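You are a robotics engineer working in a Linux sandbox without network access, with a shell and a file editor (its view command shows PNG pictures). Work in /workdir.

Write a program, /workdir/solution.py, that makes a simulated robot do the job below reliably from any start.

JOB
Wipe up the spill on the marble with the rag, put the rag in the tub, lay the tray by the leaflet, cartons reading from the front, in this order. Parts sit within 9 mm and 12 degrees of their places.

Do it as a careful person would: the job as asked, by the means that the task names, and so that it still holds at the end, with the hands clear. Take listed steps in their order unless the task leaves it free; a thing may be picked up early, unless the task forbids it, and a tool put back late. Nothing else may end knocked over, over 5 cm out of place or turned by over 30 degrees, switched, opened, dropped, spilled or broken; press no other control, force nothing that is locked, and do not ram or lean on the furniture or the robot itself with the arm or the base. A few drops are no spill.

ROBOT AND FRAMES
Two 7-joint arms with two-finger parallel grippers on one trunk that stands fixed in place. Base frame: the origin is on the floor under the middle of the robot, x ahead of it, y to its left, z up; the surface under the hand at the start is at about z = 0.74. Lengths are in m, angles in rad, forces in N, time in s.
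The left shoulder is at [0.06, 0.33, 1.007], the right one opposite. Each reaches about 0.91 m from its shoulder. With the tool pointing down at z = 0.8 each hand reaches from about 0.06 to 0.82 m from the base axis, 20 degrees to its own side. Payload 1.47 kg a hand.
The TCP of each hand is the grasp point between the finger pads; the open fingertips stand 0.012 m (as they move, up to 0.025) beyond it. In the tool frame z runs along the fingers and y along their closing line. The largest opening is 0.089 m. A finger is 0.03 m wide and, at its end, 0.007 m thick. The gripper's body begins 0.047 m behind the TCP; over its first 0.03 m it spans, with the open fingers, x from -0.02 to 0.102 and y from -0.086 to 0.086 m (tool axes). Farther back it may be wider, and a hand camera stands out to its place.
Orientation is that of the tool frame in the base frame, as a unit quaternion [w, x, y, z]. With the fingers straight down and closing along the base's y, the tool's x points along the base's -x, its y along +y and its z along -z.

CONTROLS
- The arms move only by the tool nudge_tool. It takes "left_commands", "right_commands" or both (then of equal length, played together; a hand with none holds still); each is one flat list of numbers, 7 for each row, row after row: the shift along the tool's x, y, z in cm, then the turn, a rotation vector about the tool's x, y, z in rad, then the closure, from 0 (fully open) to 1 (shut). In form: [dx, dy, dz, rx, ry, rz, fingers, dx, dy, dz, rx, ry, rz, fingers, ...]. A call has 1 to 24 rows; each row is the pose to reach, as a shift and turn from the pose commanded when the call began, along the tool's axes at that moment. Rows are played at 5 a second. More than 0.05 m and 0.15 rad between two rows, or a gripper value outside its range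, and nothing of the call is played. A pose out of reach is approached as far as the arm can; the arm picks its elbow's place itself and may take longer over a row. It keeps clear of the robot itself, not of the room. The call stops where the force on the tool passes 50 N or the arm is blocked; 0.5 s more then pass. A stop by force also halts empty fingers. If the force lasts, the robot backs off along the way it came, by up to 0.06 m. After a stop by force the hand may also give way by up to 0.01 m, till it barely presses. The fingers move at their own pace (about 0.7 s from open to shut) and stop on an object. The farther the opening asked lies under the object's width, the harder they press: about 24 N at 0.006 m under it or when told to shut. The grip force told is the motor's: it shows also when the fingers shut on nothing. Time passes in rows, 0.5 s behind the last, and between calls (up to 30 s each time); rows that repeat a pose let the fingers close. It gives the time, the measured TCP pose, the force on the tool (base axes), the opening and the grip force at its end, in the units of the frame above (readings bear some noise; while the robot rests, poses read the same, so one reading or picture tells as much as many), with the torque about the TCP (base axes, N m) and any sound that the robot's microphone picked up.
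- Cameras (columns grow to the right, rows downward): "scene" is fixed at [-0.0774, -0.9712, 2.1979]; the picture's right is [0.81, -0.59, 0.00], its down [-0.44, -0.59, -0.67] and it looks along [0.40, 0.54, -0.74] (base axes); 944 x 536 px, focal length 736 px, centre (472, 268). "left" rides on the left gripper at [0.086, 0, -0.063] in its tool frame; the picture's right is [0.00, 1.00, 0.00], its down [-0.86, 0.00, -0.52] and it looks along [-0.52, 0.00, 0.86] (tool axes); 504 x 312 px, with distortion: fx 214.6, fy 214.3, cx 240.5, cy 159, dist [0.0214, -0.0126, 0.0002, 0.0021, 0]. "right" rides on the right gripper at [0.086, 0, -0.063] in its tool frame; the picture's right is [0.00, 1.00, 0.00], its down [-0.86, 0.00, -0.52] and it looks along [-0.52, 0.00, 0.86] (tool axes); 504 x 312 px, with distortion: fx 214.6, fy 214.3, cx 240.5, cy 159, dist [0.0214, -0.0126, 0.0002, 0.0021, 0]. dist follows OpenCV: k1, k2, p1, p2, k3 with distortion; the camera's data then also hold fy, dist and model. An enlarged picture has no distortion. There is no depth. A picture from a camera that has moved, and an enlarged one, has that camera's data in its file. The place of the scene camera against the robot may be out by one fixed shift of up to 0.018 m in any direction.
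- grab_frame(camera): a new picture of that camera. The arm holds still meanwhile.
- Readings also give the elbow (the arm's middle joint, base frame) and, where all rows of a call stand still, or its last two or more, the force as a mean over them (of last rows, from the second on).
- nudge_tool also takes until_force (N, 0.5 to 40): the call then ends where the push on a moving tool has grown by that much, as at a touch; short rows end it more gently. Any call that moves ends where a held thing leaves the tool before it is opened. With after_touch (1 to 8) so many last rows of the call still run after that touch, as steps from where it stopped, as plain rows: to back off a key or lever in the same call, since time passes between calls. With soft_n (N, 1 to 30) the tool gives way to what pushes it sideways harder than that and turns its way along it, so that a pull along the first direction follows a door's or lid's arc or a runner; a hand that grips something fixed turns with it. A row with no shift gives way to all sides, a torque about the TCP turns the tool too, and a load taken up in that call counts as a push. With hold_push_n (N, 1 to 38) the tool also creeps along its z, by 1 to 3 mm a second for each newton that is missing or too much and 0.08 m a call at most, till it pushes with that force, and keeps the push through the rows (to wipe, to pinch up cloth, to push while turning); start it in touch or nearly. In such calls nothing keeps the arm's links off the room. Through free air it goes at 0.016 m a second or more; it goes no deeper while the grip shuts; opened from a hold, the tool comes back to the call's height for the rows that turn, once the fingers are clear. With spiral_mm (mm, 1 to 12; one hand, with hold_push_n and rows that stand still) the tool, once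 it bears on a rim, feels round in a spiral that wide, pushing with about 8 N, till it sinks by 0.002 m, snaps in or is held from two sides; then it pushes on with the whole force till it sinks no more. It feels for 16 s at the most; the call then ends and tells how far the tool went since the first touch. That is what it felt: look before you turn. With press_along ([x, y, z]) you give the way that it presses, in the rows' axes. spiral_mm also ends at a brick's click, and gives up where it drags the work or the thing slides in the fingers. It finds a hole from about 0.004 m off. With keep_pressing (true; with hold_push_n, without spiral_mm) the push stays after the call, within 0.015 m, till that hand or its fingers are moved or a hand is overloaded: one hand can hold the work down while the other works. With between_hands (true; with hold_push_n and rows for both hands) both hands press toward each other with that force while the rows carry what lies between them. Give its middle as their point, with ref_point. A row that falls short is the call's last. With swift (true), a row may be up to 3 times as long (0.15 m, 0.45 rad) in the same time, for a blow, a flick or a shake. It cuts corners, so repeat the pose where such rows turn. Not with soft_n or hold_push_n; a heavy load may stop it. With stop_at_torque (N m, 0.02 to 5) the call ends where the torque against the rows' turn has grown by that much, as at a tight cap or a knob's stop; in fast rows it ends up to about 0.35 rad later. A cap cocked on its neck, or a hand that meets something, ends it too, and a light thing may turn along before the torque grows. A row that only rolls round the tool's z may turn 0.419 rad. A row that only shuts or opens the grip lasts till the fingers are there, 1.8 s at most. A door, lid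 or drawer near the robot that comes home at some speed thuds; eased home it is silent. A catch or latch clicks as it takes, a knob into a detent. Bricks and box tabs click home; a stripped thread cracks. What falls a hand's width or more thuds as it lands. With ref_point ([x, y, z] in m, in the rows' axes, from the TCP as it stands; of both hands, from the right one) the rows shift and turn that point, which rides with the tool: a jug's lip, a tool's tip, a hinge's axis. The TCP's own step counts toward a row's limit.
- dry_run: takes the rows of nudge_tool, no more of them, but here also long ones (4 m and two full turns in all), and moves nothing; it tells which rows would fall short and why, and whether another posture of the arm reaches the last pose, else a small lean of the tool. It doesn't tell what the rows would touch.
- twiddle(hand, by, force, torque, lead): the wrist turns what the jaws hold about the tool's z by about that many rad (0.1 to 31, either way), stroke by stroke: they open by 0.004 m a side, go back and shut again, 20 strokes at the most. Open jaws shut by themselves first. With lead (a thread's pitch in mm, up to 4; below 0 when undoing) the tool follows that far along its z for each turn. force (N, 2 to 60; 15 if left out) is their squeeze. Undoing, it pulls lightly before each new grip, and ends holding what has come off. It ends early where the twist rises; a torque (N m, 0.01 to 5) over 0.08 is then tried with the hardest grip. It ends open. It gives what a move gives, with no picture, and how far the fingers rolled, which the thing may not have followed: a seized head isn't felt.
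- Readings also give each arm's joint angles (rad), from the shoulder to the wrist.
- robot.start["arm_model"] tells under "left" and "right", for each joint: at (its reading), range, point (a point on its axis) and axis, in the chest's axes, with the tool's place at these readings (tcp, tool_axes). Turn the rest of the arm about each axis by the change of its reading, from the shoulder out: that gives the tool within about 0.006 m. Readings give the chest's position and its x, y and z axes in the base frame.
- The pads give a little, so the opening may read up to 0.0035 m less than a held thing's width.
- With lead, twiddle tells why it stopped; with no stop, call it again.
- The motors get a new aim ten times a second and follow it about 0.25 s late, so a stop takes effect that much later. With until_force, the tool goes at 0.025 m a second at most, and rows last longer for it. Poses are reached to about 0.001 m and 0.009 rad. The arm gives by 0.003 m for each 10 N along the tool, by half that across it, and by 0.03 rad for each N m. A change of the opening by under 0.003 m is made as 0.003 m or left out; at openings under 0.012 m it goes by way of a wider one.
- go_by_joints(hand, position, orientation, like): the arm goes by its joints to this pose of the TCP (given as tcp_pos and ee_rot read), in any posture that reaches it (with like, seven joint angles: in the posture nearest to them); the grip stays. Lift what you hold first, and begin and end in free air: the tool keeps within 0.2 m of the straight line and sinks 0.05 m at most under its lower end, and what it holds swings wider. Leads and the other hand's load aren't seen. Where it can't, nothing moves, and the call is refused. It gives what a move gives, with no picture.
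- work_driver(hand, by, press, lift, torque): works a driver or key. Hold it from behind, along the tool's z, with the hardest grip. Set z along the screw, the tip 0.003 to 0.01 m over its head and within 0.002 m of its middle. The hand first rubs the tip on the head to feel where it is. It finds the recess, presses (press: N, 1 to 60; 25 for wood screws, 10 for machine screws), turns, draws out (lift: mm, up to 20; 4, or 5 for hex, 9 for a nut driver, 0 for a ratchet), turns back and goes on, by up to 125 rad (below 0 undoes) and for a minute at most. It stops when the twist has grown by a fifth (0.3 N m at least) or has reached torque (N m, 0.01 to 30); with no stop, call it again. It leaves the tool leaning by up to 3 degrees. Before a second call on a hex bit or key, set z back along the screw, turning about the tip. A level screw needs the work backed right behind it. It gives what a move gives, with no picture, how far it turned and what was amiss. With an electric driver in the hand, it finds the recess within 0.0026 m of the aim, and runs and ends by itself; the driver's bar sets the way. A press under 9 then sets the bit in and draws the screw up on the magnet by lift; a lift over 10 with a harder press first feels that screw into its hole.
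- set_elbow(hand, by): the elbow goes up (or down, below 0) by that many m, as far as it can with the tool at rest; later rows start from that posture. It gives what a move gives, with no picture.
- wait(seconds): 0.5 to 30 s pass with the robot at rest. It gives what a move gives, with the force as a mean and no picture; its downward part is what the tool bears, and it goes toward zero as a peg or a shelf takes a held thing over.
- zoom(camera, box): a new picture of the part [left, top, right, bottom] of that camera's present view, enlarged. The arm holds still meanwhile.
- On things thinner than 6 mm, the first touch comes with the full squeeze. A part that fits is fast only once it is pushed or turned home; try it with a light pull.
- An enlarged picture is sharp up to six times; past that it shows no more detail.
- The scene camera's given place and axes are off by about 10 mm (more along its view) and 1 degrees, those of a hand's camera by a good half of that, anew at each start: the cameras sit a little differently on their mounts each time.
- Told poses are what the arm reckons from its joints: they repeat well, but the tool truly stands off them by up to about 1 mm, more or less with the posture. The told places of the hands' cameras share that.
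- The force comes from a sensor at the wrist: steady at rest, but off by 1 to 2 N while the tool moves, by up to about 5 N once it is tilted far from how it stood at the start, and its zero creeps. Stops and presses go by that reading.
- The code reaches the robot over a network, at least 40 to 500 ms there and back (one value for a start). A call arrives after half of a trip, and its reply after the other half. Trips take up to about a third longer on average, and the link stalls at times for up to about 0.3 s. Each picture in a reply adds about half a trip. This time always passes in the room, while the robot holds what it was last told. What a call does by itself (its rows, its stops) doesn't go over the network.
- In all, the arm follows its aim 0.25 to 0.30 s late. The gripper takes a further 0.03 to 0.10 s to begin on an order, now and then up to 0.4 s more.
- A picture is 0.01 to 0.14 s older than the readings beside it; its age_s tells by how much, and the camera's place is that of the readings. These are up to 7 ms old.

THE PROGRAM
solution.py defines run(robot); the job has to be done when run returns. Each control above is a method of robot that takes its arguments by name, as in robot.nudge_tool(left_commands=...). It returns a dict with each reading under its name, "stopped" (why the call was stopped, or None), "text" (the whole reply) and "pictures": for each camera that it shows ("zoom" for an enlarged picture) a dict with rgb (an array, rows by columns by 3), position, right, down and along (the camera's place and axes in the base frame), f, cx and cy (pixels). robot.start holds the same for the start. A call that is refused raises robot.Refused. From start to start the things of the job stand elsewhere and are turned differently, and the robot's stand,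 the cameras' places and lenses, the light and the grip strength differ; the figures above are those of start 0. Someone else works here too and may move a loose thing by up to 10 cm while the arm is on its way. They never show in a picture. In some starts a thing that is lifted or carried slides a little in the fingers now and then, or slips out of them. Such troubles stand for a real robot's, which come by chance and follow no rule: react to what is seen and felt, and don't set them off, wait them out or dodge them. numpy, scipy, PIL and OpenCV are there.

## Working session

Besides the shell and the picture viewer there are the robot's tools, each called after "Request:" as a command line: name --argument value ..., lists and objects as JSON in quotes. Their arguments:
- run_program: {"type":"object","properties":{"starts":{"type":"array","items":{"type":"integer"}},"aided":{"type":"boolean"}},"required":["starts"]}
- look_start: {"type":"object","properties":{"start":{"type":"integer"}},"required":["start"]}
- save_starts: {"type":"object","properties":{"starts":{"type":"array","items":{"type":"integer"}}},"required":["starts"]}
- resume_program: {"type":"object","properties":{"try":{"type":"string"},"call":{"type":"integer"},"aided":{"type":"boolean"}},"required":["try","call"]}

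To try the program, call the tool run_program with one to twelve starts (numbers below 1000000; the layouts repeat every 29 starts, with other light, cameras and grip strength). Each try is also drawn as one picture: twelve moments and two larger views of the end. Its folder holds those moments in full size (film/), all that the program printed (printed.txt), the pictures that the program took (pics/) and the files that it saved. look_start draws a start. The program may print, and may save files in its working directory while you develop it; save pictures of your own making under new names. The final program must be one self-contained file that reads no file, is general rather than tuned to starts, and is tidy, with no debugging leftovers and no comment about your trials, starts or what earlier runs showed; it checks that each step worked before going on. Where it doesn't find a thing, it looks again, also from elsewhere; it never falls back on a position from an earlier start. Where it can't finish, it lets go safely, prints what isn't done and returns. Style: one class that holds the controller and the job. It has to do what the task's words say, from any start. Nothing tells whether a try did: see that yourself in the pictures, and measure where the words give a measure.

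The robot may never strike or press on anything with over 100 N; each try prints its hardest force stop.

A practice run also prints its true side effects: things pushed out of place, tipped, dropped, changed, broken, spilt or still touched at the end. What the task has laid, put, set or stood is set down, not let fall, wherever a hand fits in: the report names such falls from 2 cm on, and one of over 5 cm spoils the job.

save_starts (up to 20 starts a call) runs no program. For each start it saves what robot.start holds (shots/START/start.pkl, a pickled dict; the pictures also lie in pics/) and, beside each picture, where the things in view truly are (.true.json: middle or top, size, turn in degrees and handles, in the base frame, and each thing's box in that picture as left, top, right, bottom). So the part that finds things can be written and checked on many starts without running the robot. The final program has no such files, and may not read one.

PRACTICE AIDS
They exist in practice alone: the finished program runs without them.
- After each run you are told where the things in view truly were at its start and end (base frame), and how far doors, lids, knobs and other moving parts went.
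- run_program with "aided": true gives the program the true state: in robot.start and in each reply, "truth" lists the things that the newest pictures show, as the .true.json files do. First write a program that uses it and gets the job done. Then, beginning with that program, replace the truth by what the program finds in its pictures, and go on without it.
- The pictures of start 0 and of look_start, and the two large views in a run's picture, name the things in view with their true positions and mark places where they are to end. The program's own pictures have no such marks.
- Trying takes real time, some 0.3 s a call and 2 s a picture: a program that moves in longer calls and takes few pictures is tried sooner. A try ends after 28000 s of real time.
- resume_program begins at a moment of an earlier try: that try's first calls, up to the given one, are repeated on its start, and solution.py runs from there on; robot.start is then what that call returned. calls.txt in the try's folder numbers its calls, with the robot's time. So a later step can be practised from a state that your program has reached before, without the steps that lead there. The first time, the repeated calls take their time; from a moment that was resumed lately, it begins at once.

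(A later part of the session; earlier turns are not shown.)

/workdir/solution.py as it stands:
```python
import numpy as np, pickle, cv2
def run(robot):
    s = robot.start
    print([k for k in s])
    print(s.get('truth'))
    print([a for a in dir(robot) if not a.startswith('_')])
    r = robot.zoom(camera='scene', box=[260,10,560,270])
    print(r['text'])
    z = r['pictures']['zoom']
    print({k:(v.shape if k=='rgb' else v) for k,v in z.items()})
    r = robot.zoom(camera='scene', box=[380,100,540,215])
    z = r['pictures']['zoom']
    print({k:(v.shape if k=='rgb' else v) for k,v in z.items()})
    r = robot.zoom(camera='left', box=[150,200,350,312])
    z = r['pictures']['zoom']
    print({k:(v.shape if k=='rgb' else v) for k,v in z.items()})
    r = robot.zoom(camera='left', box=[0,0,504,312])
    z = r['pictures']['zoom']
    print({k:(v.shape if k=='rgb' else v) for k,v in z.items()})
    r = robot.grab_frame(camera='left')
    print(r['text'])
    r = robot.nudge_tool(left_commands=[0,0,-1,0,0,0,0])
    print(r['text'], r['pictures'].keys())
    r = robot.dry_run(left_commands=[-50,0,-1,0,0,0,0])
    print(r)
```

View /workdir/tmp/leaf_all.png

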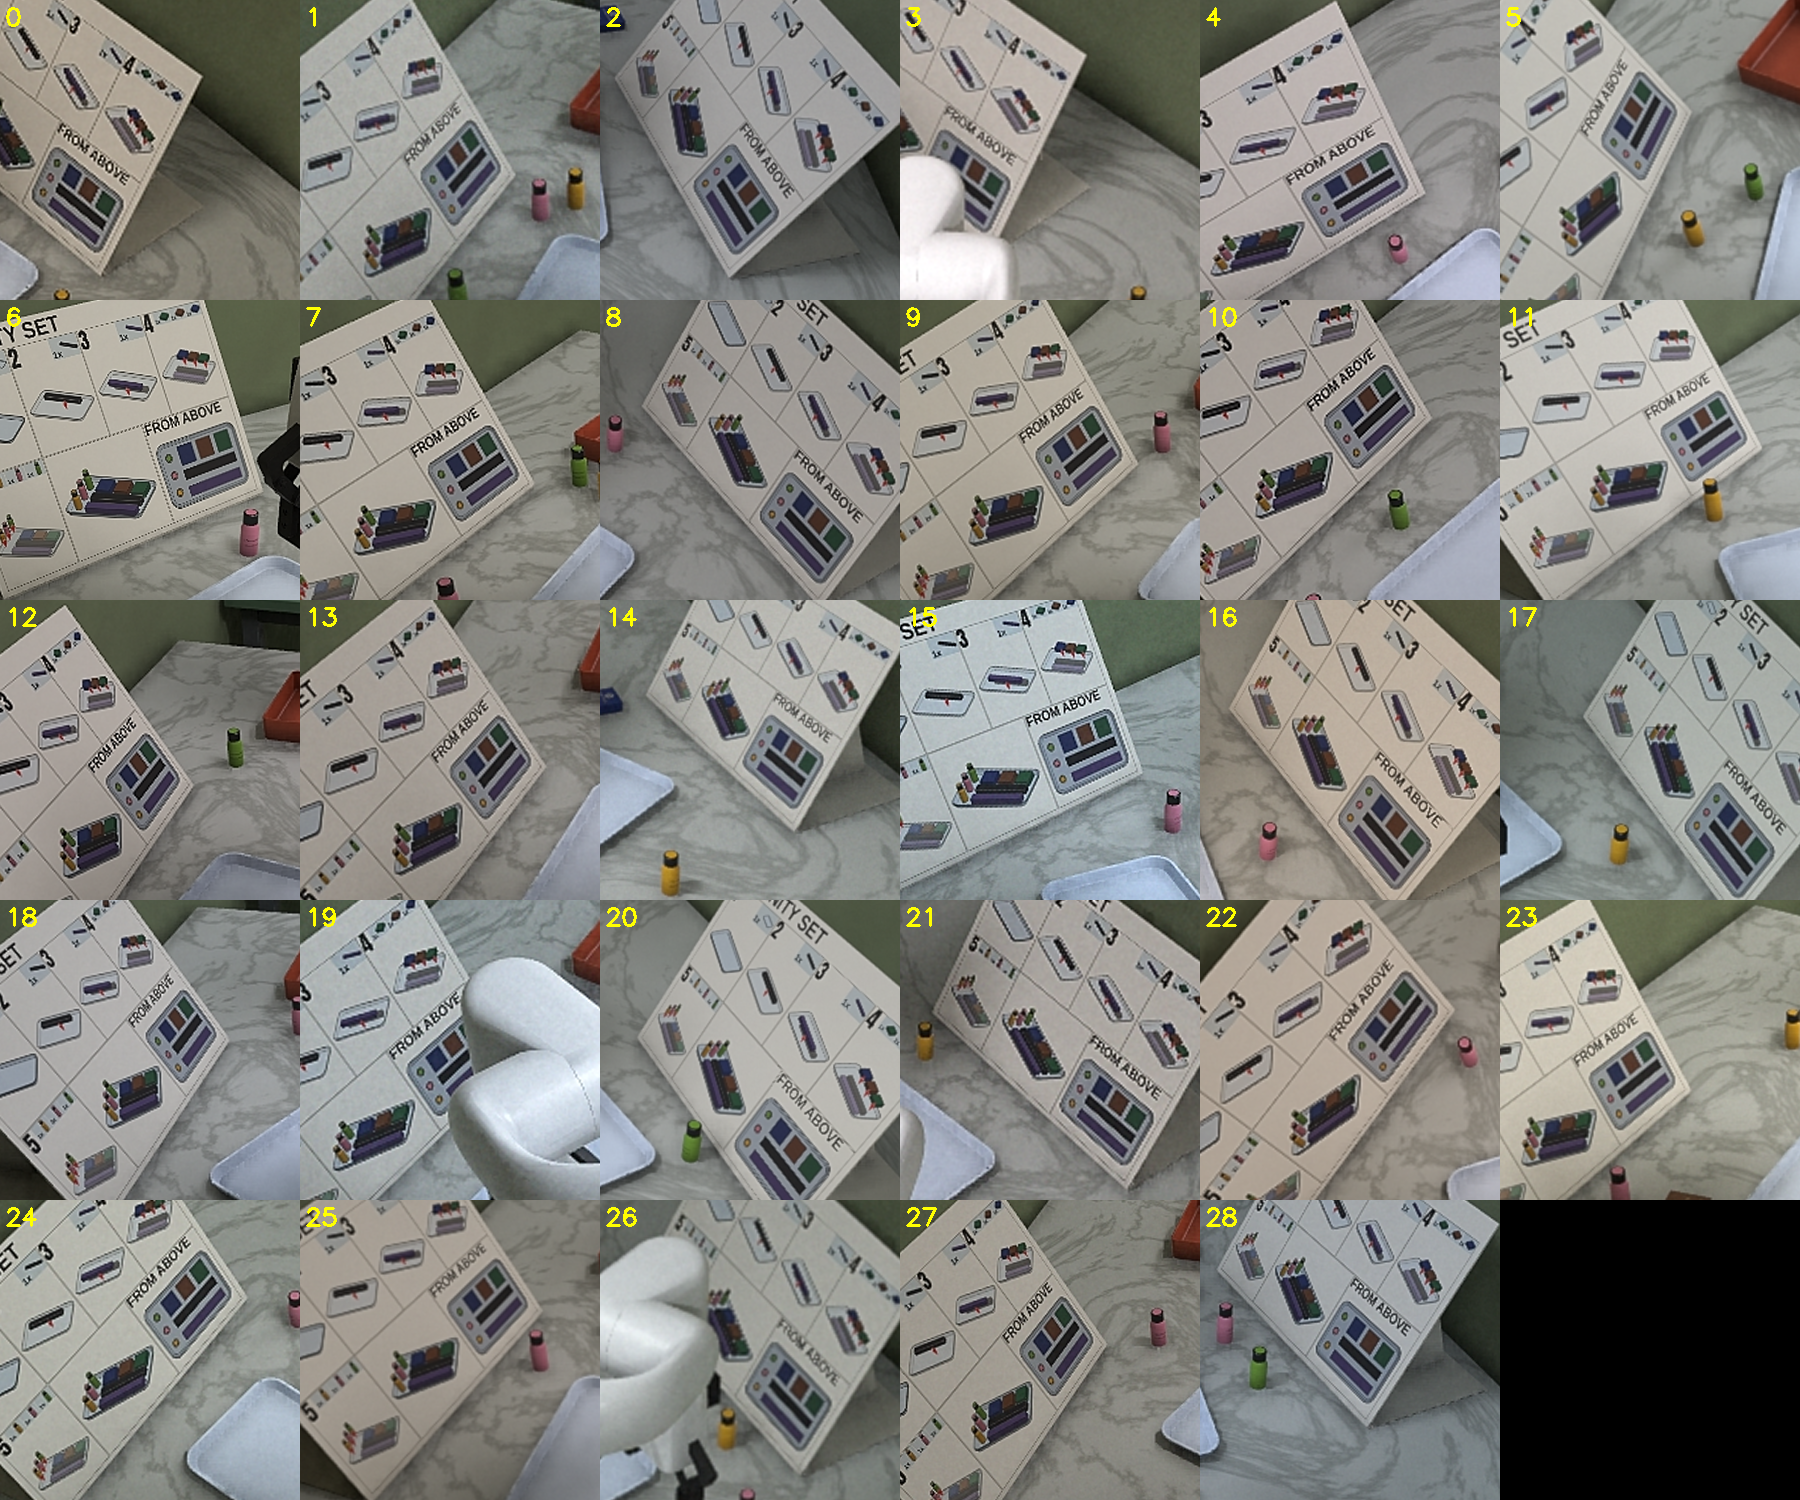

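```bash
cd /workdir; mkdir -p dev; cat > dev/base.py <<'EOF'
import numpy as np, pickle, cv2, os
from scipy.spatial.transform import Rotation as Rot

def rot_of(q): return Rot.from_quat([q[1],q[2],q[3],q[0]]).as_matrix()
def quat_of(R):
    x,y,z,w = Rot.from_matrix(R).as_quat(); return [w,x,y,z]
DOWN = np.diag([-1.,1.,-1.])
def rz(a): return Rot.from_rotvec([0,0,a]).as_matrix()
def tool(yaw=0., tilt=0.):
    # tilt about the tool's y
    return rz(yaw) @ DOWN @ Rot.from_rotvec([0,tilt,0]).as_matrix()

class Dev:
    def __init__(s, robot):
        s.r = robot; s.st = dict(robot.start); s.grip = {'left':0.,'right':0.}; s.log=[]
    def upd(s, r):
        s.st.update(r); return r
    def pose(s,h): return np.array(s.st[h+'_tcp_pos']), rot_of(s.st[h+'_ee_rot'])
    def rows(s,h,poses,grips=None,**kw):
        p0,R0 = s.pose(h); out=[]
        for i,(p,R) in enumerate(poses):
            out += list(R0.T@(p-p0)*100)+list(Rot.from_matrix(R0.T@R).as_rotvec())+[s.grip[h] if grips is None else grips[i]]
        if grips is not None: s.grip[h]=grips[-1]
        return s.upd(s.r.nudge_tool(**{h+'_commands':[float(x) for x in out]},**kw))
    def move(s,h,p,R=None,step=0.04,turn=0.12,**kw):
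        p=np.array(p,float)
        for _ in range(8):
            p0,R0=s.pose(h)
            if R is None: R=R0
            w=Rot.from_matrix(R@R0.T).as_rotvec()
            n=max(1,int(np.ceil(max(np.linalg.norm(p-p0)/step,np.linalg.norm(w)/turn))))
            ps=[(p0+(p-p0)*k/n, Rot.from_rotvec(w*k/n).as_matrix()@R0) for k in range(1,min(n,24)+1)]
            r=s.rows(h,ps,**kw)
            if n<=24 or r['stopped']: break
        return r
    def jaw(s,h,g,**kw):
        return s.rows(h,[s.pose(h)],[g],**kw)
    def go(s,h,p,R,**kw):
        return s.upd(s.r.go_by_joints(hand=h,position=[float(x) for x in p],orientation=[float(x) for x in quat_of(R)],**kw))
    def keep(s,pic,h,tag):
        d=dict(pic); d['tag']=tag; d['truth']=s.st.get('truth')
        if h in('left','right'): d['tcp']=s.pose(h); d['hand']=h
        s.log.append(d); return d
    def snap(s,c,tag=''):
        r=s.upd(s.r.grab_frame(camera=c)); return s.keep(r['pictures'][c],c,tag)
    def zoom(s,c,box,tag=''):
        r=s.upd(s.r.zoom(camera=c,box=[int(b) for b in box])); return s.keep(r['pictures']['zoom'],c,tag)
    def truth(s,name):
        for t in s.st['truth']:
            if t['name']==name: return t
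    def show(s,h,tag=''):
        st=s.st
        print(tag,'t',st['time_s'],'stop',st['stopped'],'p',st[h+'_tcp_pos'],'F',st[h+'_wrist_force'],'open',st[h+'_opening'],'gf',st[h+'_finger_force'],'q',st[h+'_joint angles'])
    def dump(s): pickle.dump(s.log,open('log.pkl','wb'))
EOF
cat > dev/e1.py <<'EOF'
def run(robot):
    print(os.getcwd(), os.listdir('.'))
    try: print(os.listdir('/workdir'))
    except Exception as e: print(e)
    d=Dev(robot)
    d.move('right',[0.35,-0.35,1.05]); d.show('right')
    # leaflet close-up
    r=d.move('left',[0.72,0.03,0.93],tool(0,-0.35)); print(r['text'])
    d.snap('left','leaf')
    d.zoom('left',[140,60,340,190],'leaf')
    r=d.move('left',[0.62,0.1,0.92],tool(0,0.)); d.show('left')
    d.snap('left','tray')
    r=d.move('left',[0.62,0.1,0.92],tool(0,0.5)); d.show('left')
    d.snap('left','tray')
    r=d.move('left',[0.55,0.4,0.95],tool(0.8,0.)); d.show('left')
    r=d.move('left',[0.65,0.42,0.90],tool(1.57,0.)); d.show('left')
    d.snap('left','cartons')
    d.jaw('left',0.5); d.show('left'); d.snap('left','half')
    d.jaw('left',0.7); d.show('left')
    d.jaw('left',1); d.show('left'); d.snap('left','shut')
    d.snap('scene')
    d.dump()
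EOF
cat dev/base.py dev/e1.py > solution.py
```

```text
(no output)
```

Request:
run_program --starts '[6]' --aided true

```text
start 6: the program ran to its end; ended at 25 s after 17 calls; force stops 0; side effects: none; picture: runs/005_start6/film.png
truly, at the start (base frame, m): rag middle [0.558, -0.302, 0.751], its own corners [[0.521, -0.237, 0.743], [0.513, -0.254, 0.745], [0.494, -0.254, 0.743], [0.511, -0.241, 0.758]], 30% lying open; tub top [0.728, -0.35, 0.744], turned -90.0 degrees; guest tray middle [0.596, 0.092, 0.748], turned -78.0 degrees; dental kit carton middle [0.405, 0.333, 0.749], turned 63.0 degrees; comb carton middle [0.532, 0.373, 0.749], turned -69.0 degrees; soap carton middle [0.707, 0.513, 0.749], turned 60.0 degrees; shower cap carton middle [0.714, 0.325, 0.749], turned -65.0 degrees; sewing kit carton middle [0.68, 0.414, 0.749], turned -108.0 degrees; shampoo bottle middle [0.615, -0.115, 0.769], turned -142.0 degrees; conditioner bottle middle [0.744, -0.016, 0.769], turned -106.0 degrees; bath gel bottle middle [0.592, -0.198, 0.769], turned 136.0 degrees; tub middle [0.728, -0.35, 0.76], turned -90.0 degrees
truly, at the end (base frame, m): rag middle [0.558, -0.302, 0.751], its own corners [[0.521, -0.237, 0.743], [0.513, -0.254, 0.745], [0.494, -0.254, 0.743], [0.511, -0.241, 0.758]], 30% lying open; tub top [0.728, -0.35, 0.744], turned -90.0 degrees; guest tray middle [0.596, 0.092, 0.748], turned -78.0 degrees; dental kit carton middle [0.405, 0.333, 0.749], turned 63.0 degrees; comb carton middle [0.532, 0.373, 0.749], turned -69.0 degrees; soap carton middle [0.707, 0.513, 0.749], turned 60.0 degrees; shower cap carton middle [0.714, 0.325, 0.749], turned -65.0 degrees; sewing kit carton middle [0.68,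 0.414, 0.749], turned -108.0 degrees; shampoo bottle middle [0.615, -0.115, 0.769], turned -142.0 degrees; conditioner bottle middle [0.744, -0.016, 0.769], turned -106.0 degrees; bath gel bottle middle [0.592, -0.198, 0.769], turned 136.0 degrees; leaflet middle [0.927, 0.092, 0.873], turned -84.0 degrees
/workdir/runs/005_start6 ['.link', 'solution.py', 'printed.txt', 'pics']
['shots', 'solution.py', 'dev', 'tmp', 'pics', 'start0', 'runs']
 t 1.8 stop None p [0.3498, -0.3498, 1.0496] F [-0.7, 0.4, -0.1] open 0.0887 gf 0.0 q [0.908, -0.894, -0.632, 2.346, -0.48, 1.576, -2.672]
time_s: 5.0
left_tcp_pos: [0.7201, 0.0307, 0.9311]
left_ee_rot: [0.174, -0.001, 0.985, 0.001]
left_wrist_force: [0.3, -0.3, 0.0]
left_torque: [0.04, 0.04, 0.01]
left_opening: 0.0887
left_finger_force: 0.1
left_joint angles: [0.623, 0.717, -0.239, 1.25, -0.003, 0.874, -2.67]
left_elbow: [0.2549, 0.2052, 1.1941]
right_tcp_pos: [0.3498, -0.3499, 1.0498]
right_ee_rot: [0.001, -0.001, 1.0, 0.0]
right_wrist_force: [0.0, -0.1, -0.1]
right_torque: [0.01, 0.0, 0.0]
right_opening: 0.0887
right_finger_force: 0.1
right_joint angles: [0.908, -0.888, -0.632, 2.342, -0.478, 1.58, -2.674]
right_elbow: [-0.039, -0.5069, 1.2251]
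left joints allow a turn about the tool's z of: [0.524, -6.109]
chest position: [0.0, -0.0, 1.007]
chest axes: [[1.0, 0.0, 0.0], [0.0, 1.0, 0.0], [0.0, 0.0, 1.0]]
 t 8.4 stop None p [0.6209, 0.1005, 0.9195] F [0.1, -0.2, 0.0] open 0.0887 gf 0.0 q [0.515, 0.503, -0.162, 1.506, 0.087, 1.136, -2.805]
 t 11.6 stop None p [0.6198, 0.0992, 0.9198] F [-0.9, 0.2, 0.6] open 0.0887 gf 0.0 q [0.347, 1.168, -0.089, 0.335, 0.216, 2.026, -2.793]
 t 15.7 stop None p [0.5498, 0.3998, 0.9496] F [-0.2, -0.1, 0.2] open 0.0887 gf 0.0 q [0.272, 0.11, -0.431, 1.972, 0.056, 1.072, -2.529]
 t 18.7 stop None p [0.6494, 0.4209, 0.9002] F [-0.4, -0.1, 0.2] open 0.0887 gf 0.1 q [0.248, 0.534, -0.504, 1.578, 0.279, 1.103, -1.895]
 t 20.6 stop None p [0.6493, 0.4208, 0.9001] F [-0.3, -0.3, 0.0] open 0.0443 gf 0.1 q [0.248, 0.536, -0.504, 1.578, 0.279, 1.103, -1.895]
 t 22.4 stop None p [0.6493, 0.4208, 0.9001] F [-0.2, -0.2, 0.2] open 0.0264 gf 0.0 q [0.248, 0.536, -0.504, 1.578, 0.279, 1.103, -1.895]
 t 23.9 stop None p [0.6493, 0.4208, 0.9001] F [-0.4, -0.1, 0.0] open 0.0 gf 20.3 q [0.248, 0.536, -0.504, 1.578, 0.279, 1.103, -1.895]
```

```bash
cd /workdir; ls runs/005_start6 runs/005_start6/pics; cat runs/005_start6/calls.txt; python3 -c "
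import cv2,numpy as np,glob
fs=[f for f in sorted(glob.glob('runs/005_start6/pics/*.png')) if '000' not in f and 'scene' not in f]
ims=[cv2.resize(cv2.imread(f)[:312],None,fx=1.25,fy=1.25,interpolation=cv2.INTER_CUBIC) for f in fs]
while len(ims)%3: ims.append(ims[0]*0)
cv2.imwrite('tmp/a.png',np.vstack([np.hstack(ims[i:i+3]) for i in range(0,len(ims),3)]))
"
```

```text
runs/005_start6:
calls.txt
film
film.png
log.pkl
pics
printed.txt
solution.py

runs/005_start6/pics:
000_left.json
000_left.png
000_right.json
000_right.png
000_scene.json
000_scene.png
004_left.json
004_left.png
005_zoom.json
005_zoom.png
007_left.json
007_left.png
010_left.json
010_left.png
014_left.json
014_left.png
016_left.json
016_left.png
020_left.json
020_left.png
021_scene.json
021_scene.png
1 1.8 s nudge_tool
2 5.0 s nudge_tool
3 5.4 s grab_frame
4 5.8 s zoom
5 8.4 s nudge_tool
6 8.8 s grab_frame
7 11.6 s nudge_tool
8 11.9 s grab_frame
9 15.7 s nudge_tool
10 18.7 s nudge_tool
11 19.0 s grab_frame
12 20.6 s nudge_tool
13 21.0 s grab_frame
14 22.4 s nudge_tool
15 23.9 s nudge_tool
16 24.1 s grab_frame
17 24.6 s grab_frame
```

View /workdir/tmp/a.png

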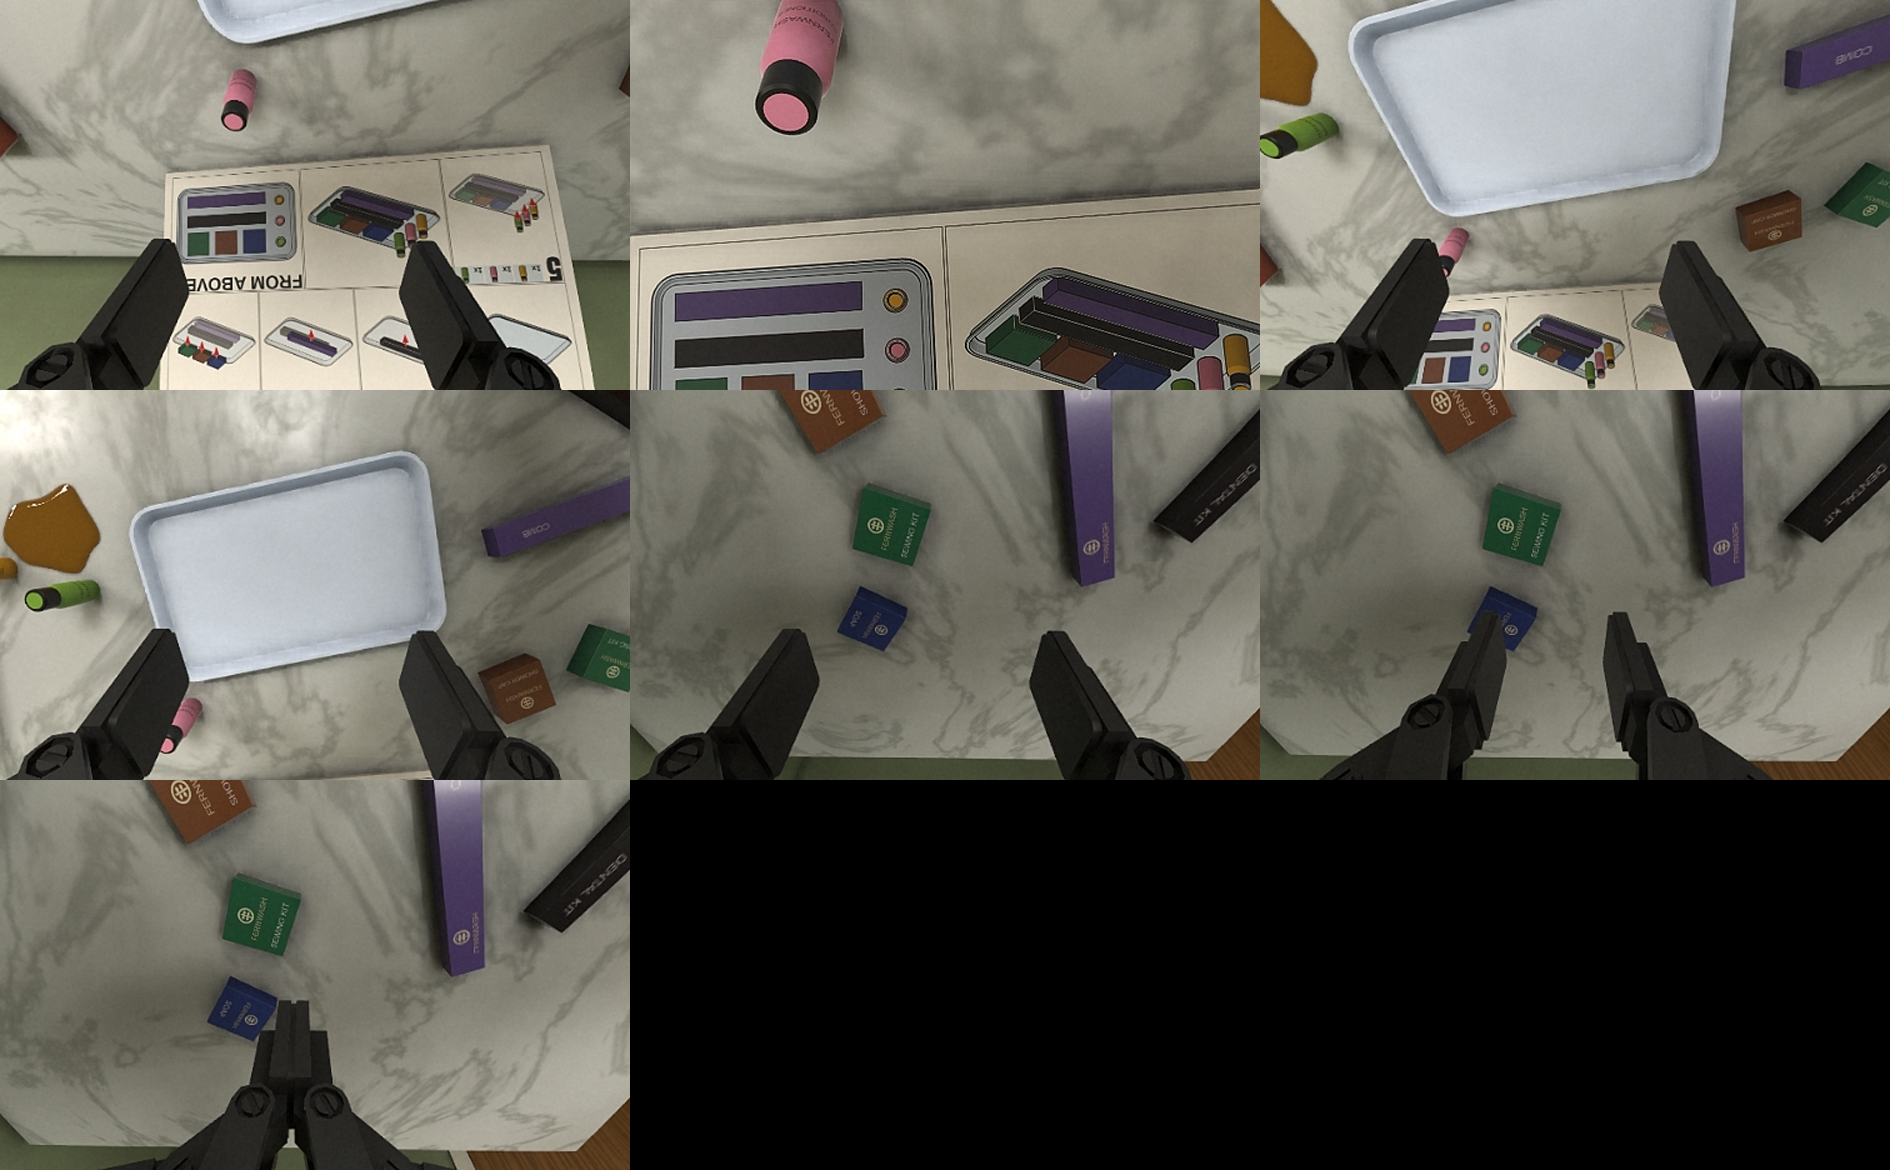

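```bash
cd /workdir; cat >> dev/base.py <<'EOF'

def back(pic,uv,z):
    uv=np.atleast_2d(np.array(uv,float))
    if 'dist' in pic:
        K=np.array([[pic['f'],0,pic['cx']],[0,pic['fy'],pic['cy']],[0,0,1]])
        n=cv2.undistortPoints(uv[:,None],K,np.array(pic['dist']))[:,0]
    else: n=(uv-[pic['cx'],pic['cy']])/pic['f']
    d=n[:,:1]*pic['right']+n[:,1:]*pic['down']+pic['along']
    return pic['position']+d*((z-pic['position'][2])/d[:,2:])
def proj(pic,P):
    P=np.atleast_2d(P)-pic['position']; z=P@pic['along']
    x=P@pic['right']/z; y=P@pic['down']/z
    if 'dist' in pic:
        k1,k2,p1,p2,k3=pic['dist']; r=x*x+y*y; g=1+k1*r+k2*r*r+k3*r**3
        x,y=x*g+2*p1*x*y+p2*(r+2*x*x), y*g+p1*(r+2*y*y)+2*p2*x*y
    return np.stack([pic['cx']+pic['f']*x,pic['cy']+pic.get('fy',pic['f'])*y],-1)
EOF
cat > dev/e2.py <<'EOF'
def run(robot):
    d=Dev(robot)
    # fingertip reach
    for g in (0.,0.3,0.42,0.6,0.75,1.0):
        d.grip['left']=g
        d.move('left',[0.36,0.2,0.78],tool(0.3)); d.jaw('left',g)
        r=d.move('left',[0.36,0.2,0.745],step=0.003,until_force=3); d.show('left','touch %g'%g)
        d.upd(robot.wait(seconds=0.5)); d.show('left')
        d.move('left',[0.36,0.2,0.78])
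    t=d.truth('guest tray')['centre']
    d.move('left',[0.36,0.2,0.85]); d.move('left',[t[0],t[1],0.85],tool(0)); d.move('left',[t[0],t[1],0.78])
    r=d.move('left',[t[0],t[1],0.745],step=0.003,until_force=3); d.show('left','touch tray'); print(r['text'][:300])
    d.move('left',[t[0],t[1],0.9]); d.jaw('left',0)
    d.move('left',[0.75,0.0,0.92],tool(0,-0.3)); p=d.snap('left','leaf')
    d.zoom('left',[140,120,300,230],'leaf')
    d.move('left',[0.4,0.3,1.0],tool(0.3))
    d.move('right',[0.52,-0.2,0.95],tool(0,0.3)); d.show('right'); p=d.snap('right','spill')
    d.move('right',[0.558,-0.302,0.85],tool(0,0)); d.show('right'); p=d.snap('right','rag')
    d.dump()
EOF
cat dev/base.py dev/e2.py > solution.py
```

```text
(no output)
```

Request:
run_program --starts '[10]' --aided true

```text
start 10: the program ran to its end; ended at 58 s after 44 calls; force stops 0; side effects: none; picture: runs/006_start10/film.png
truly, at the start (base frame, m): rag middle [0.558, -0.302, 0.751], its own corners [[0.521, -0.237, 0.743], [0.513, -0.254, 0.745], [0.494, -0.254, 0.743], [0.511, -0.241, 0.758]], 30% lying open; tub top [0.728, -0.35, 0.744], turned -90.0 degrees; guest tray middle [0.636, 0.084, 0.748], turned -94.0 degrees; dental kit carton middle [0.508, 0.436, 0.749], turned -87.0 degrees; comb carton middle [0.582, 0.44, 0.749], turned -103.0 degrees; soap carton middle [0.782, 0.463, 0.749], turned -37.0 degrees; shower cap carton middle [0.674, 0.328, 0.749], turned -71.0 degrees; sewing kit carton middle [0.755, 0.379, 0.749], turned -101.0 degrees; shampoo bottle middle [0.781, 0.086, 0.769], turned 101.0 degrees; conditioner bottle middle [0.753, 0.266, 0.769], turned -77.0 degrees; bath gel bottle middle [0.729, -0.167, 0.769], turned -38.0 degrees
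truly, at the end (base frame, m): rag middle [0.558, -0.302, 0.751], its own corners [[0.521, -0.237, 0.743], [0.513, -0.254, 0.745], [0.494, -0.254, 0.743], [0.511, -0.241, 0.758]], 30% lying open; tub top [0.728, -0.35, 0.744], turned -90.0 degrees; guest tray middle [0.636, 0.084, 0.748], turned -94.0 degrees; dental kit carton middle [0.508, 0.436, 0.749], turned -87.0 degrees; comb carton middle [0.582, 0.44, 0.749], turned -103.0 degrees; soap carton middle [0.782, 0.463, 0.749], turned -37.0 degrees; shower cap carton middle [0.674, 0.328, 0.749], turned -71.0 degrees; sewing kit carton middle [0.755, 0.379, 0.749], turned -101.0 degrees; shampoo bottle middle [0.781, 0.086, 0.769], turned 101.0 degrees; conditioner bottle middle [0.753, 0.266, 0.769], turned -77.0 degrees; bath gel bottle middle [0.729, -0.167, 0.769], turned -38.0 degrees; tub middle [0.728, -0.35, 0.76], turned -90.0 degrees
se now lies on the row's line, as far along as the tool got p [0.3601, 0.1998, 0.7625] F [-0.3, -0.4, 1.3] open 0.0519 gf 0.5 q [-1.087, -0.745, 1.656, 2.66, 1.168, 0.826, 3.033]
 t 20.4 stop None p [0.3601, 0.1999, 0.7625] F [0.0, -0.4, 0.7] open 0.0519 gf 0.1 q [-1.087, -0.745, 1.656, 2.66, 1.168, 0.826, 3.033]
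touch 0.6 t 25.4 stop stopped in row 7 (left hand): the force on the tool changed by as much as was asked; the commanded pose now lies on the row's line, as far along as the tool got p [0.3604, 0.1999, 0.7644] F [0.4, 0.0, 0.3] open 0.036 gf 0.0 q [-1.079, -0.742, 1.646, 2.662, 1.157, 0.826, 3.039]
 t 26.6 stop None p [0.3603, 0.1999, 0.7644] F [0.2, 0.1, 0.1] open 0.036 gf 0.0 q [-1.079, -0.742, 1.646, 2.662, 1.159, 0.826, 3.039]
touch 0.75 t 31.1 stop stopped in row 7 (left hand): the force on the tool changed by as much as was asked; the commanded pose now lies on the row's line, as far along as the tool got p [0.3608, 0.2003, 0.7654] F [0.2, 0.0, 0.6] open 0.0219 gf 0.2 q [-1.086, -0.749, 1.641, 2.658, 1.159, 0.843, 3.032]
 t 32.2 stop None p [0.3607, 0.2003, 0.7654] F [0.4, -0.2, 0.4] open 0.0219 gf 0.0 q [-1.086, -0.749, 1.641, 2.658, 1.159, 0.843, 3.03]
touch 1 t 36.7 stop stopped in row 7 (left hand): the force on the tool changed by as much as was asked; the commanded pose now lies on the row's line, as far along as the tool got p [0.3603, 0.2001, 0.7644] F [0.2, -0.1, 0.6] open 0.0 gf 22.6 q [-1.08, -0.754, 1.648, 2.658, 1.155, 0.836, 3.039]
 t 37.8 stop None p [0.3603, 0.2003, 0.7644] F [0.3, -0.2, 0.3] open 0.0 gf 22.5 q [-1.08, -0.754, 1.648, 2.658, 1.155, 0.836, 3.039]
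touch tray t 46.2 stop stopped in row 6 (left hand): the force on the tool changed by as much as was asked; the commanded pose now lies on the row's line, as far along as the tool got p [0.6368, 0.0835, 0.7675] F [0.1, 0.1, 0.5] open 0.0 gf 22.0 q [-2.005, -1.194, 1.993, 1.436, 1.115, 1.239, 3.002]
time_s: 46.2
left_tcp_pos: [0.6368, 0.0835, 0.7675]
left_ee_rot: [-0.002, 0.0, 1.0, 0.0]
left_wrist_force: [0.1, 0.1, 0.5]
left_torque: [-0.01, 0.05, 0.01]
left_opening: 0.0
left_finger_force: 22.0
left_joint angles: [-2.005, -1.194, 1.993, 1.436, 1.115, 1.239, 3.002]
left_elbow: [0.221, 0.0962, 1.0
 t 55.7 stop None p [0.5197, -0.1993, 0.9503] F [-0.1, -0.6, 0.1] open 0.0888 gf 0.1 q [2.45, -0.56, -1.967, 1.686, -0.372, 1.522, -2.571]
 t 58.1 stop None p [0.5595, -0.3016, 0.8499] F [-0.1, -0.1, 0.2] open 0.0888 gf 0.0 q [2.166, -0.531, -2.016, 2.054, -0.597, 0.932, -2.672]
```

```bash
cd /workdir; grep -E "^(touch| t)" runs/006_start10/printed.txt | sed 's/stopped in row.*tool got//' ; cat > tmp/mont.py <<'EOF'
import cv2,numpy as np,glob,sys
fs=sys.argv[3:]; cols=int(sys.argv[1]); w=int(sys.argv[2])
ims=[]
for f in fs:
    im=cv2.imread(f); h=int(w*0.62); k=min(w/im.shape[1],h/im.shape[0])
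    im=cv2.resize(im,None,fx=k,fy=k,interpolation=cv2.INTER_AREA if k<1 else cv2.INTER_CUBIC)
    t=np.zeros((h,w,3),np.uint8); t[:im.shape[0],:im.shape[1]]=im[:h,:w]
    cv2.putText(t,f.split('/')[-1][:-4],(4,16),0,0.5,(0,255,255),1); ims.append(t)
while len(ims)%cols: ims.append(ims[0]*0)
cv2.imwrite('/workdir/tmp/a.png',np.vstack([np.hstack(ims[i:i+cols]) for i in range(0,len(ims),cols)]))
EOF
python3 tmp/mont.py 2 640 $(ls runs/006_start10/pics/*.png | grep -v 000_)
```

```text
touch 0 t 7.1 stop  p [0.3613, 0.1998, 0.7522] F [0.0, 0.0, 0.7] open 0.0888 gf 0.2 q [-1.134, -0.757, 1.716, 2.649, 1.21, 0.813, 3.007]
 t 8.2 stop None p [0.3598, 0.2, 0.7522] F [0.0, 0.1, 0.3] open 0.0888 gf 0.0 q [-1.127, -0.756, 1.712, 2.655, 1.211, 0.813, 3.007]
touch 0.3 t 13.0 stop  p [0.3599, 0.1993, 0.7607] F [-0.2, -0.5, 1.0] open 0.0621 gf 0.2 q [-1.093, -0.749, 1.667, 2.66, 1.176, 0.826, 3.028]
 t 14.1 stop None p [0.3599, 0.1995, 0.7607] F [0.2, -0.4, 0.8] open 0.0621 gf 0.1 q [-1.093, -0.749, 1.667, 2.66, 1.176, 0.826, 3.028]
touch 0.42 t 19.3 stop  p [0.3601, 0.1998, 0.7625] F [-0.3, -0.4, 1.3] open 0.0519 gf 0.5 q [-1.087, -0.745, 1.656, 2.66, 1.168, 0.826, 3.033]
 t 20.4 stop None p [0.3601, 0.1999, 0.7625] F [0.0, -0.4, 0.7] open 0.0519 gf 0.1 q [-1.087, -0.745, 1.656, 2.66, 1.168, 0.826, 3.033]
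touch 0.6 t 25.4 stop  p [0.3604, 0.1999, 0.7644] F [0.4, 0.0, 0.3] open 0.036 gf 0.0 q [-1.079, -0.742, 1.646, 2.662, 1.157, 0.826, 3.039]
 t 26.6 stop None p [0.3603, 0.1999, 0.7644] F [0.2, 0.1, 0.1] open 0.036 gf 0.0 q [-1.079, -0.742, 1.646, 2.662, 1.159, 0.826, 3.039]
touch 0.75 t 31.1 stop  p [0.3608, 0.2003, 0.7654] F [0.2, 0.0, 0.6] open 0.0219 gf 0.2 q [-1.086, -0.749, 1.641, 2.658, 1.159, 0.843, 3.032]
 t 32.2 stop None p [0.3607, 0.2003, 0.7654] F [0.4, -0.2, 0.4] open 0.0219 gf 0.0 q [-1.086, -0.749, 1.641, 2.658, 1.159, 0.843, 3.03]
touch 1 t 36.7 stop  p [0.3603, 0.2001, 0.7644] F [0.2, -0.1, 0.6] open 0.0 gf 22.6 q [-1.08, -0.754, 1.648, 2.658, 1.155, 0.836, 3.039]
 t 37.8 stop None p [0.3603, 0.2003, 0.7644] F [0.3, -0.2, 0.3] open 0.0 gf 22.5 q [-1.08, -0.754, 1.648, 2.658, 1.155, 0.836, 3.039]
touch tray t 46.2 stop  p [0.6368, 0.0835, 0.7675] F [0.1, 0.1, 0.5] open 0.0 gf 22.0 q [-2.005, -1.194, 1.993, 1.436, 1.115, 1.239, 3.002]
 t 55.7 stop None p [0.5197, -0.1993, 0.9503] F [-0.1, -0.6, 0.1] open 0.0888 gf 0.1 q [2.45, -0.56, -1.967, 1.686, -0.372, 1.522, -2.571]
 t 58.1 stop None p [0.5595, -0.3016, 0.8499] F [-0.1, -0.1, 0.2] open 0.0888 gf 0.0 q [2.166, -0.531, -2.016, 2.054, -0.597, 0.932, -2.672]
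```

View /workdir/tmp/a.png

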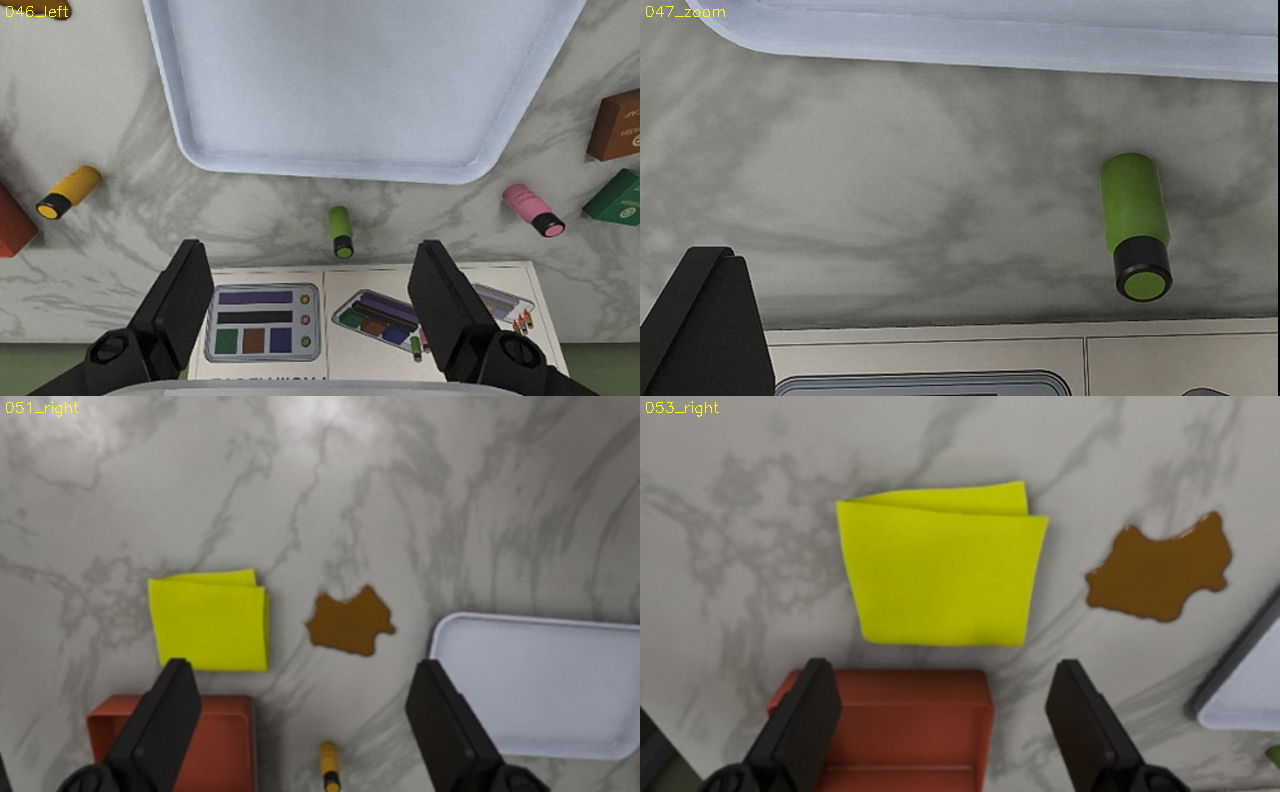

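```bash
cd /workdir; cat > dev/e3.py <<'EOF'
def run(robot):
    d=Dev(robot); h='right'
    p=d.snap(h,'rag')
    S=back(p,[[405,130]],0.74)[0]; print('spill',S, back(p,[[352,140],[465,120],[450,92],[415,178]],0.74))
    d.grip[h]=0.15
    d.move(h,[0.558,-0.302,0.80],tool(0)); 
    d.move(h,[0.558,-0.302,0.75],step=0.004,until_force=4); d.show(h,'touch')
    d.snap(h)
    P=d.pose(h)
    d.rows(h,[P]*6,[0.15]*6,hold_push_n=6); d.show(h,'pressed')
    P=d.pose(h)
    d.rows(h,[P]*10,list(np.linspace(0.25,1,7))+[1]*3,hold_push_n=6); d.show(h,'pinched')
    d.snap(h); d.zoom('scene',[440,130,640,250])
    d.move(h,[0.558,-0.302,0.86],step=0.02); d.show(h,'lifted'); print(d.truth('rag'))
    d.snap(h); d.zoom('scene',[440,130,640,250]); print(d.truth('rag'))
    d.move(h,[S[0],S[1],0.86],step=0.02)
    d.move(h,[S[0],S[1],0.80],step=0.02)
    d.move(h,[S[0],S[1],0.75],step=0.004,until_force=4); d.show(h,'touch')
    d.snap(h); d.zoom('scene',[440,130,640,250]); print(d.truth('rag'))
    P=d.pose(h)
    ps=[(P[0]+np.array([np.cos(a),np.sin(a),0])*min(0.03,0.006*k),P[1]) for k,a in enumerate(np.arange(24)*0.5)]
    r=d.rows(h,ps,hold_push_n=6); d.show(h,'wiped'); print(r['text'][:200])
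    d.move(h,[S[0],S[1],0.86],step=0.02)
    d.move(h,[S[0],S[1]-0.15,0.88],step=0.02)
    d.snap(h); d.zoom('scene',[440,130,640,250]); print(d.truth('rag'))
    d.dump()
EOF
cat dev/base.py dev/e3.py > solution.py
```

```text
(no output)
```

Request:
resume_program --try "006_start10" --call 44 --aided true

```text
start 10: the program ran to its end; ended at 86 s after 21 calls; force stops 0; side effects: am cloth is still touched; picture: runs/007_start10/film.png
truly, at the start (base frame, m): rag middle [0.558, -0.302, 0.751], its own corners [[0.521, -0.237, 0.743], [0.513, -0.254, 0.745], [0.494, -0.254, 0.743], [0.511, -0.241, 0.758]], 30% lying open; tub top [0.728, -0.35, 0.744], turned -90.0 degrees; guest tray middle [0.636, 0.084, 0.748], turned -94.0 degrees; dental kit carton middle [0.508, 0.436, 0.749], turned -87.0 degrees; comb carton middle [0.582, 0.44, 0.749], turned -103.0 degrees; soap carton middle [0.782, 0.463, 0.749], turned -37.0 degrees; shower cap carton middle [0.674, 0.328, 0.749], turned -71.0 degrees; sewing kit carton middle [0.755, 0.379, 0.749], turned -101.0 degrees; shampoo bottle middle [0.781, 0.086, 0.769], turned 101.0 degrees; conditioner bottle middle [0.753, 0.266, 0.769], turned -77.0 degrees; bath gel bottle middle [0.729, -0.167, 0.769], turned -38.0 degrees
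truly, at the end (base frame, m): rag middle [0.549, -0.308, 0.854], its own corners [[0.519, -0.292, 0.807], [0.507, -0.285, 0.836], [0.488, -0.279, 0.841], [0.51, -0.269, 0.841]], 15% lying open; tub top [0.728, -0.35, 0.744], turned -90.0 degrees; guest tray middle [0.636, 0.084, 0.748], turned -94.0 degrees; dental kit carton middle [0.508, 0.436, 0.749], turned -87.0 degrees; comb carton middle [0.582, 0.44, 0.749], turned -103.0 degrees; soap carton middle [0.782, 0.463, 0.749], turned -37.0 degrees; shower cap carton middle [0.674, 0.328, 0.749], turned -71.0 degrees; sewing kit carton middle [0.755, 0.379, 0.749], turned -101.0 degrees; shampoo bottle middle [0.781, 0.086, 0.769], turned 101.0 degrees; conditioner bottle middle [0.753, 0.266, 0.769], turned -77.0 degrees; bath gel bottle middle [0.729, -0.167, 0.769], turned -38.0 degrees; tub middle [0.728, -0.35, 0.76], turned -90.0 degrees
he commanded pose now lies on the row's line, as far along as the tool got p [0.5589, -0.3019, 0.7713] F [-0.1, -0.3, 3.1] open 0.0759 gf 0.4 q [2.313, -0.656, -2.213, 2.08, -0.764, 0.785, -2.564]
pressed t 64.3 stop None p [0.5592, -0.302, 0.7696] F [-1.0, 0.1, 5.4] open 0.0765 gf 1.7 q [2.314, -0.661, -2.217, 2.08, -0.771, 0.782, -2.56]
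pinched t 67.9 stop None p [0.5596, -0.3017, 0.7775] F [0.3, 0.1, 6.6] open 0.0189 gf 26.5 q [2.299, -0.648, -2.194, 2.082, -0.764, 0.794, -2.559]
lifted t 69.9 stop None p [0.5572, -0.3027, 0.8572] F [-0.2, -0.2, -0.4] open 0.0183 gf 25.5 q [2.147, -0.503, -1.997, 2.063, -0.583, 0.939, -2.669]
{'name': 'rag', 'centre': [0.557, -0.303, 0.832], 'corners': [[0.506, -0.335, 0.817], [0.597, -0.342, 0.818], [0.6, -0.266, 0.819], [0.496, -0.274, 0.819]], 'top_z': 0.866, 'own_corners': [[0.527, -0.279, 0.789], [0.514, -0.28, 0.814], [0.496, -0.274, 0.819], [0.518, -0.264, 0.819]], 'lies_open': 0.15}
{'name': 'rag', 'centre': [0.557, -0.303, 0.832], 'corners': [[0.507, -0.335, 0.817], [0.597, -0.342, 0.818], [0.6, -0.266, 0.819], [0.496, -0.274, 0.819]], 'top_z': 0.866, 'own_corners': [[0.527, -0.278, 0.789], [0.515, -0.28, 0.814], [0.496, -0.274, 0.819], [0.518, -0.264, 0.819]], 'lies_open': 0.15}
touch t 76.0 stop stopped in row 8 (right hand): the force on the tool changed by as much as was asked; the commanded pose now lies on the row's line, as far along as the tool got p [0.5503, -0.157, 0.7803] F [-0.5, -0.2, 2.8] open 0.0183 gf 25.4 q [2.616, -0.703, -2.196, 1.993, -0.78, 0.852, -2.274]
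{'name': 'rag', 'centre': [0.55, -0.156, 0.759], 'corners': [[0.502, -0.193, 0.746], [0.588, -0.199, 0.749], [0.6, -0.123, 0.743], [0.49, -0.124, 0.748]], 'top_z': 0.789, 'own_corners': [[0.522, -0.115, 0.743], [0.509, -0.128, 0.744], [0.49, -0.124, 0.748], [0.515, -0.114, 0.755]], 'lies_open': 0.17}
wiped t 81.7 stop None p [0.5635, -0.1834, 0.7782] F [-2.6, -0.9, 6.1] open 0.0183 gf 24.9 q [2.517, -0.78, -2.128, 1.962, -0.866, 0.909, -2.29]
time_s: 81.7
left_tcp_pos: [0.3998, 0.3003, 0.9985]
left_ee_rot: [-0.001, -0.149, 0.989, -0.004]
left_wrist_force: [0.3, 0.0, 0.0]
left_torque: [0.0, 0.05, 0.01]
left_opening: 0.0888
left_finger_force
{'name': 'rag', 'centre': [0.549, -0.308, 0.854], 'corners': [[0.499, -0.34, 0.839], [0.588, -0.346, 0.839], [0.592, -0.271, 0.839], [0.488, -0.279, 0.841]], 'top_z': 0.887, 'own_corners': [[0.519, -0.292, 0.807], [0.507, -0.285, 0.836], [0.488, -0.279, 0.841], [0.51, -0.269, 0.841]], 'lies_open': 0.15}
```

```bash
cd /workdir; head -3 runs/007_start10/printed.txt | cut -c1-400; ls runs/007_start10/pics; python3 tmp/mont.py 3 560 $(ls runs/007_start10/pics/*.png | tail -9)
```

```text
spill [ 0.5498025  -0.15779945  0.74      ] [[ 0.55935201 -0.20098964  0.74      ]
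 [ 0.54066406 -0.11054785  0.74      ]
 [ 0.51724077 -0.13511371  0.74      ]
054_right.json
054_right.png
056_right.json
056_right.png
059_right.json
059_right.png
063_right.json
063_right.png
064_zoom.json
064_zoom.png
067_right.json
067_right.png
068_zoom.json
068_zoom.png
073_right.json
073_right.png
074_zoom.json
074_zoom.png
079_right.json
079_right.png
080_zoom.json
080_zoom.png
```

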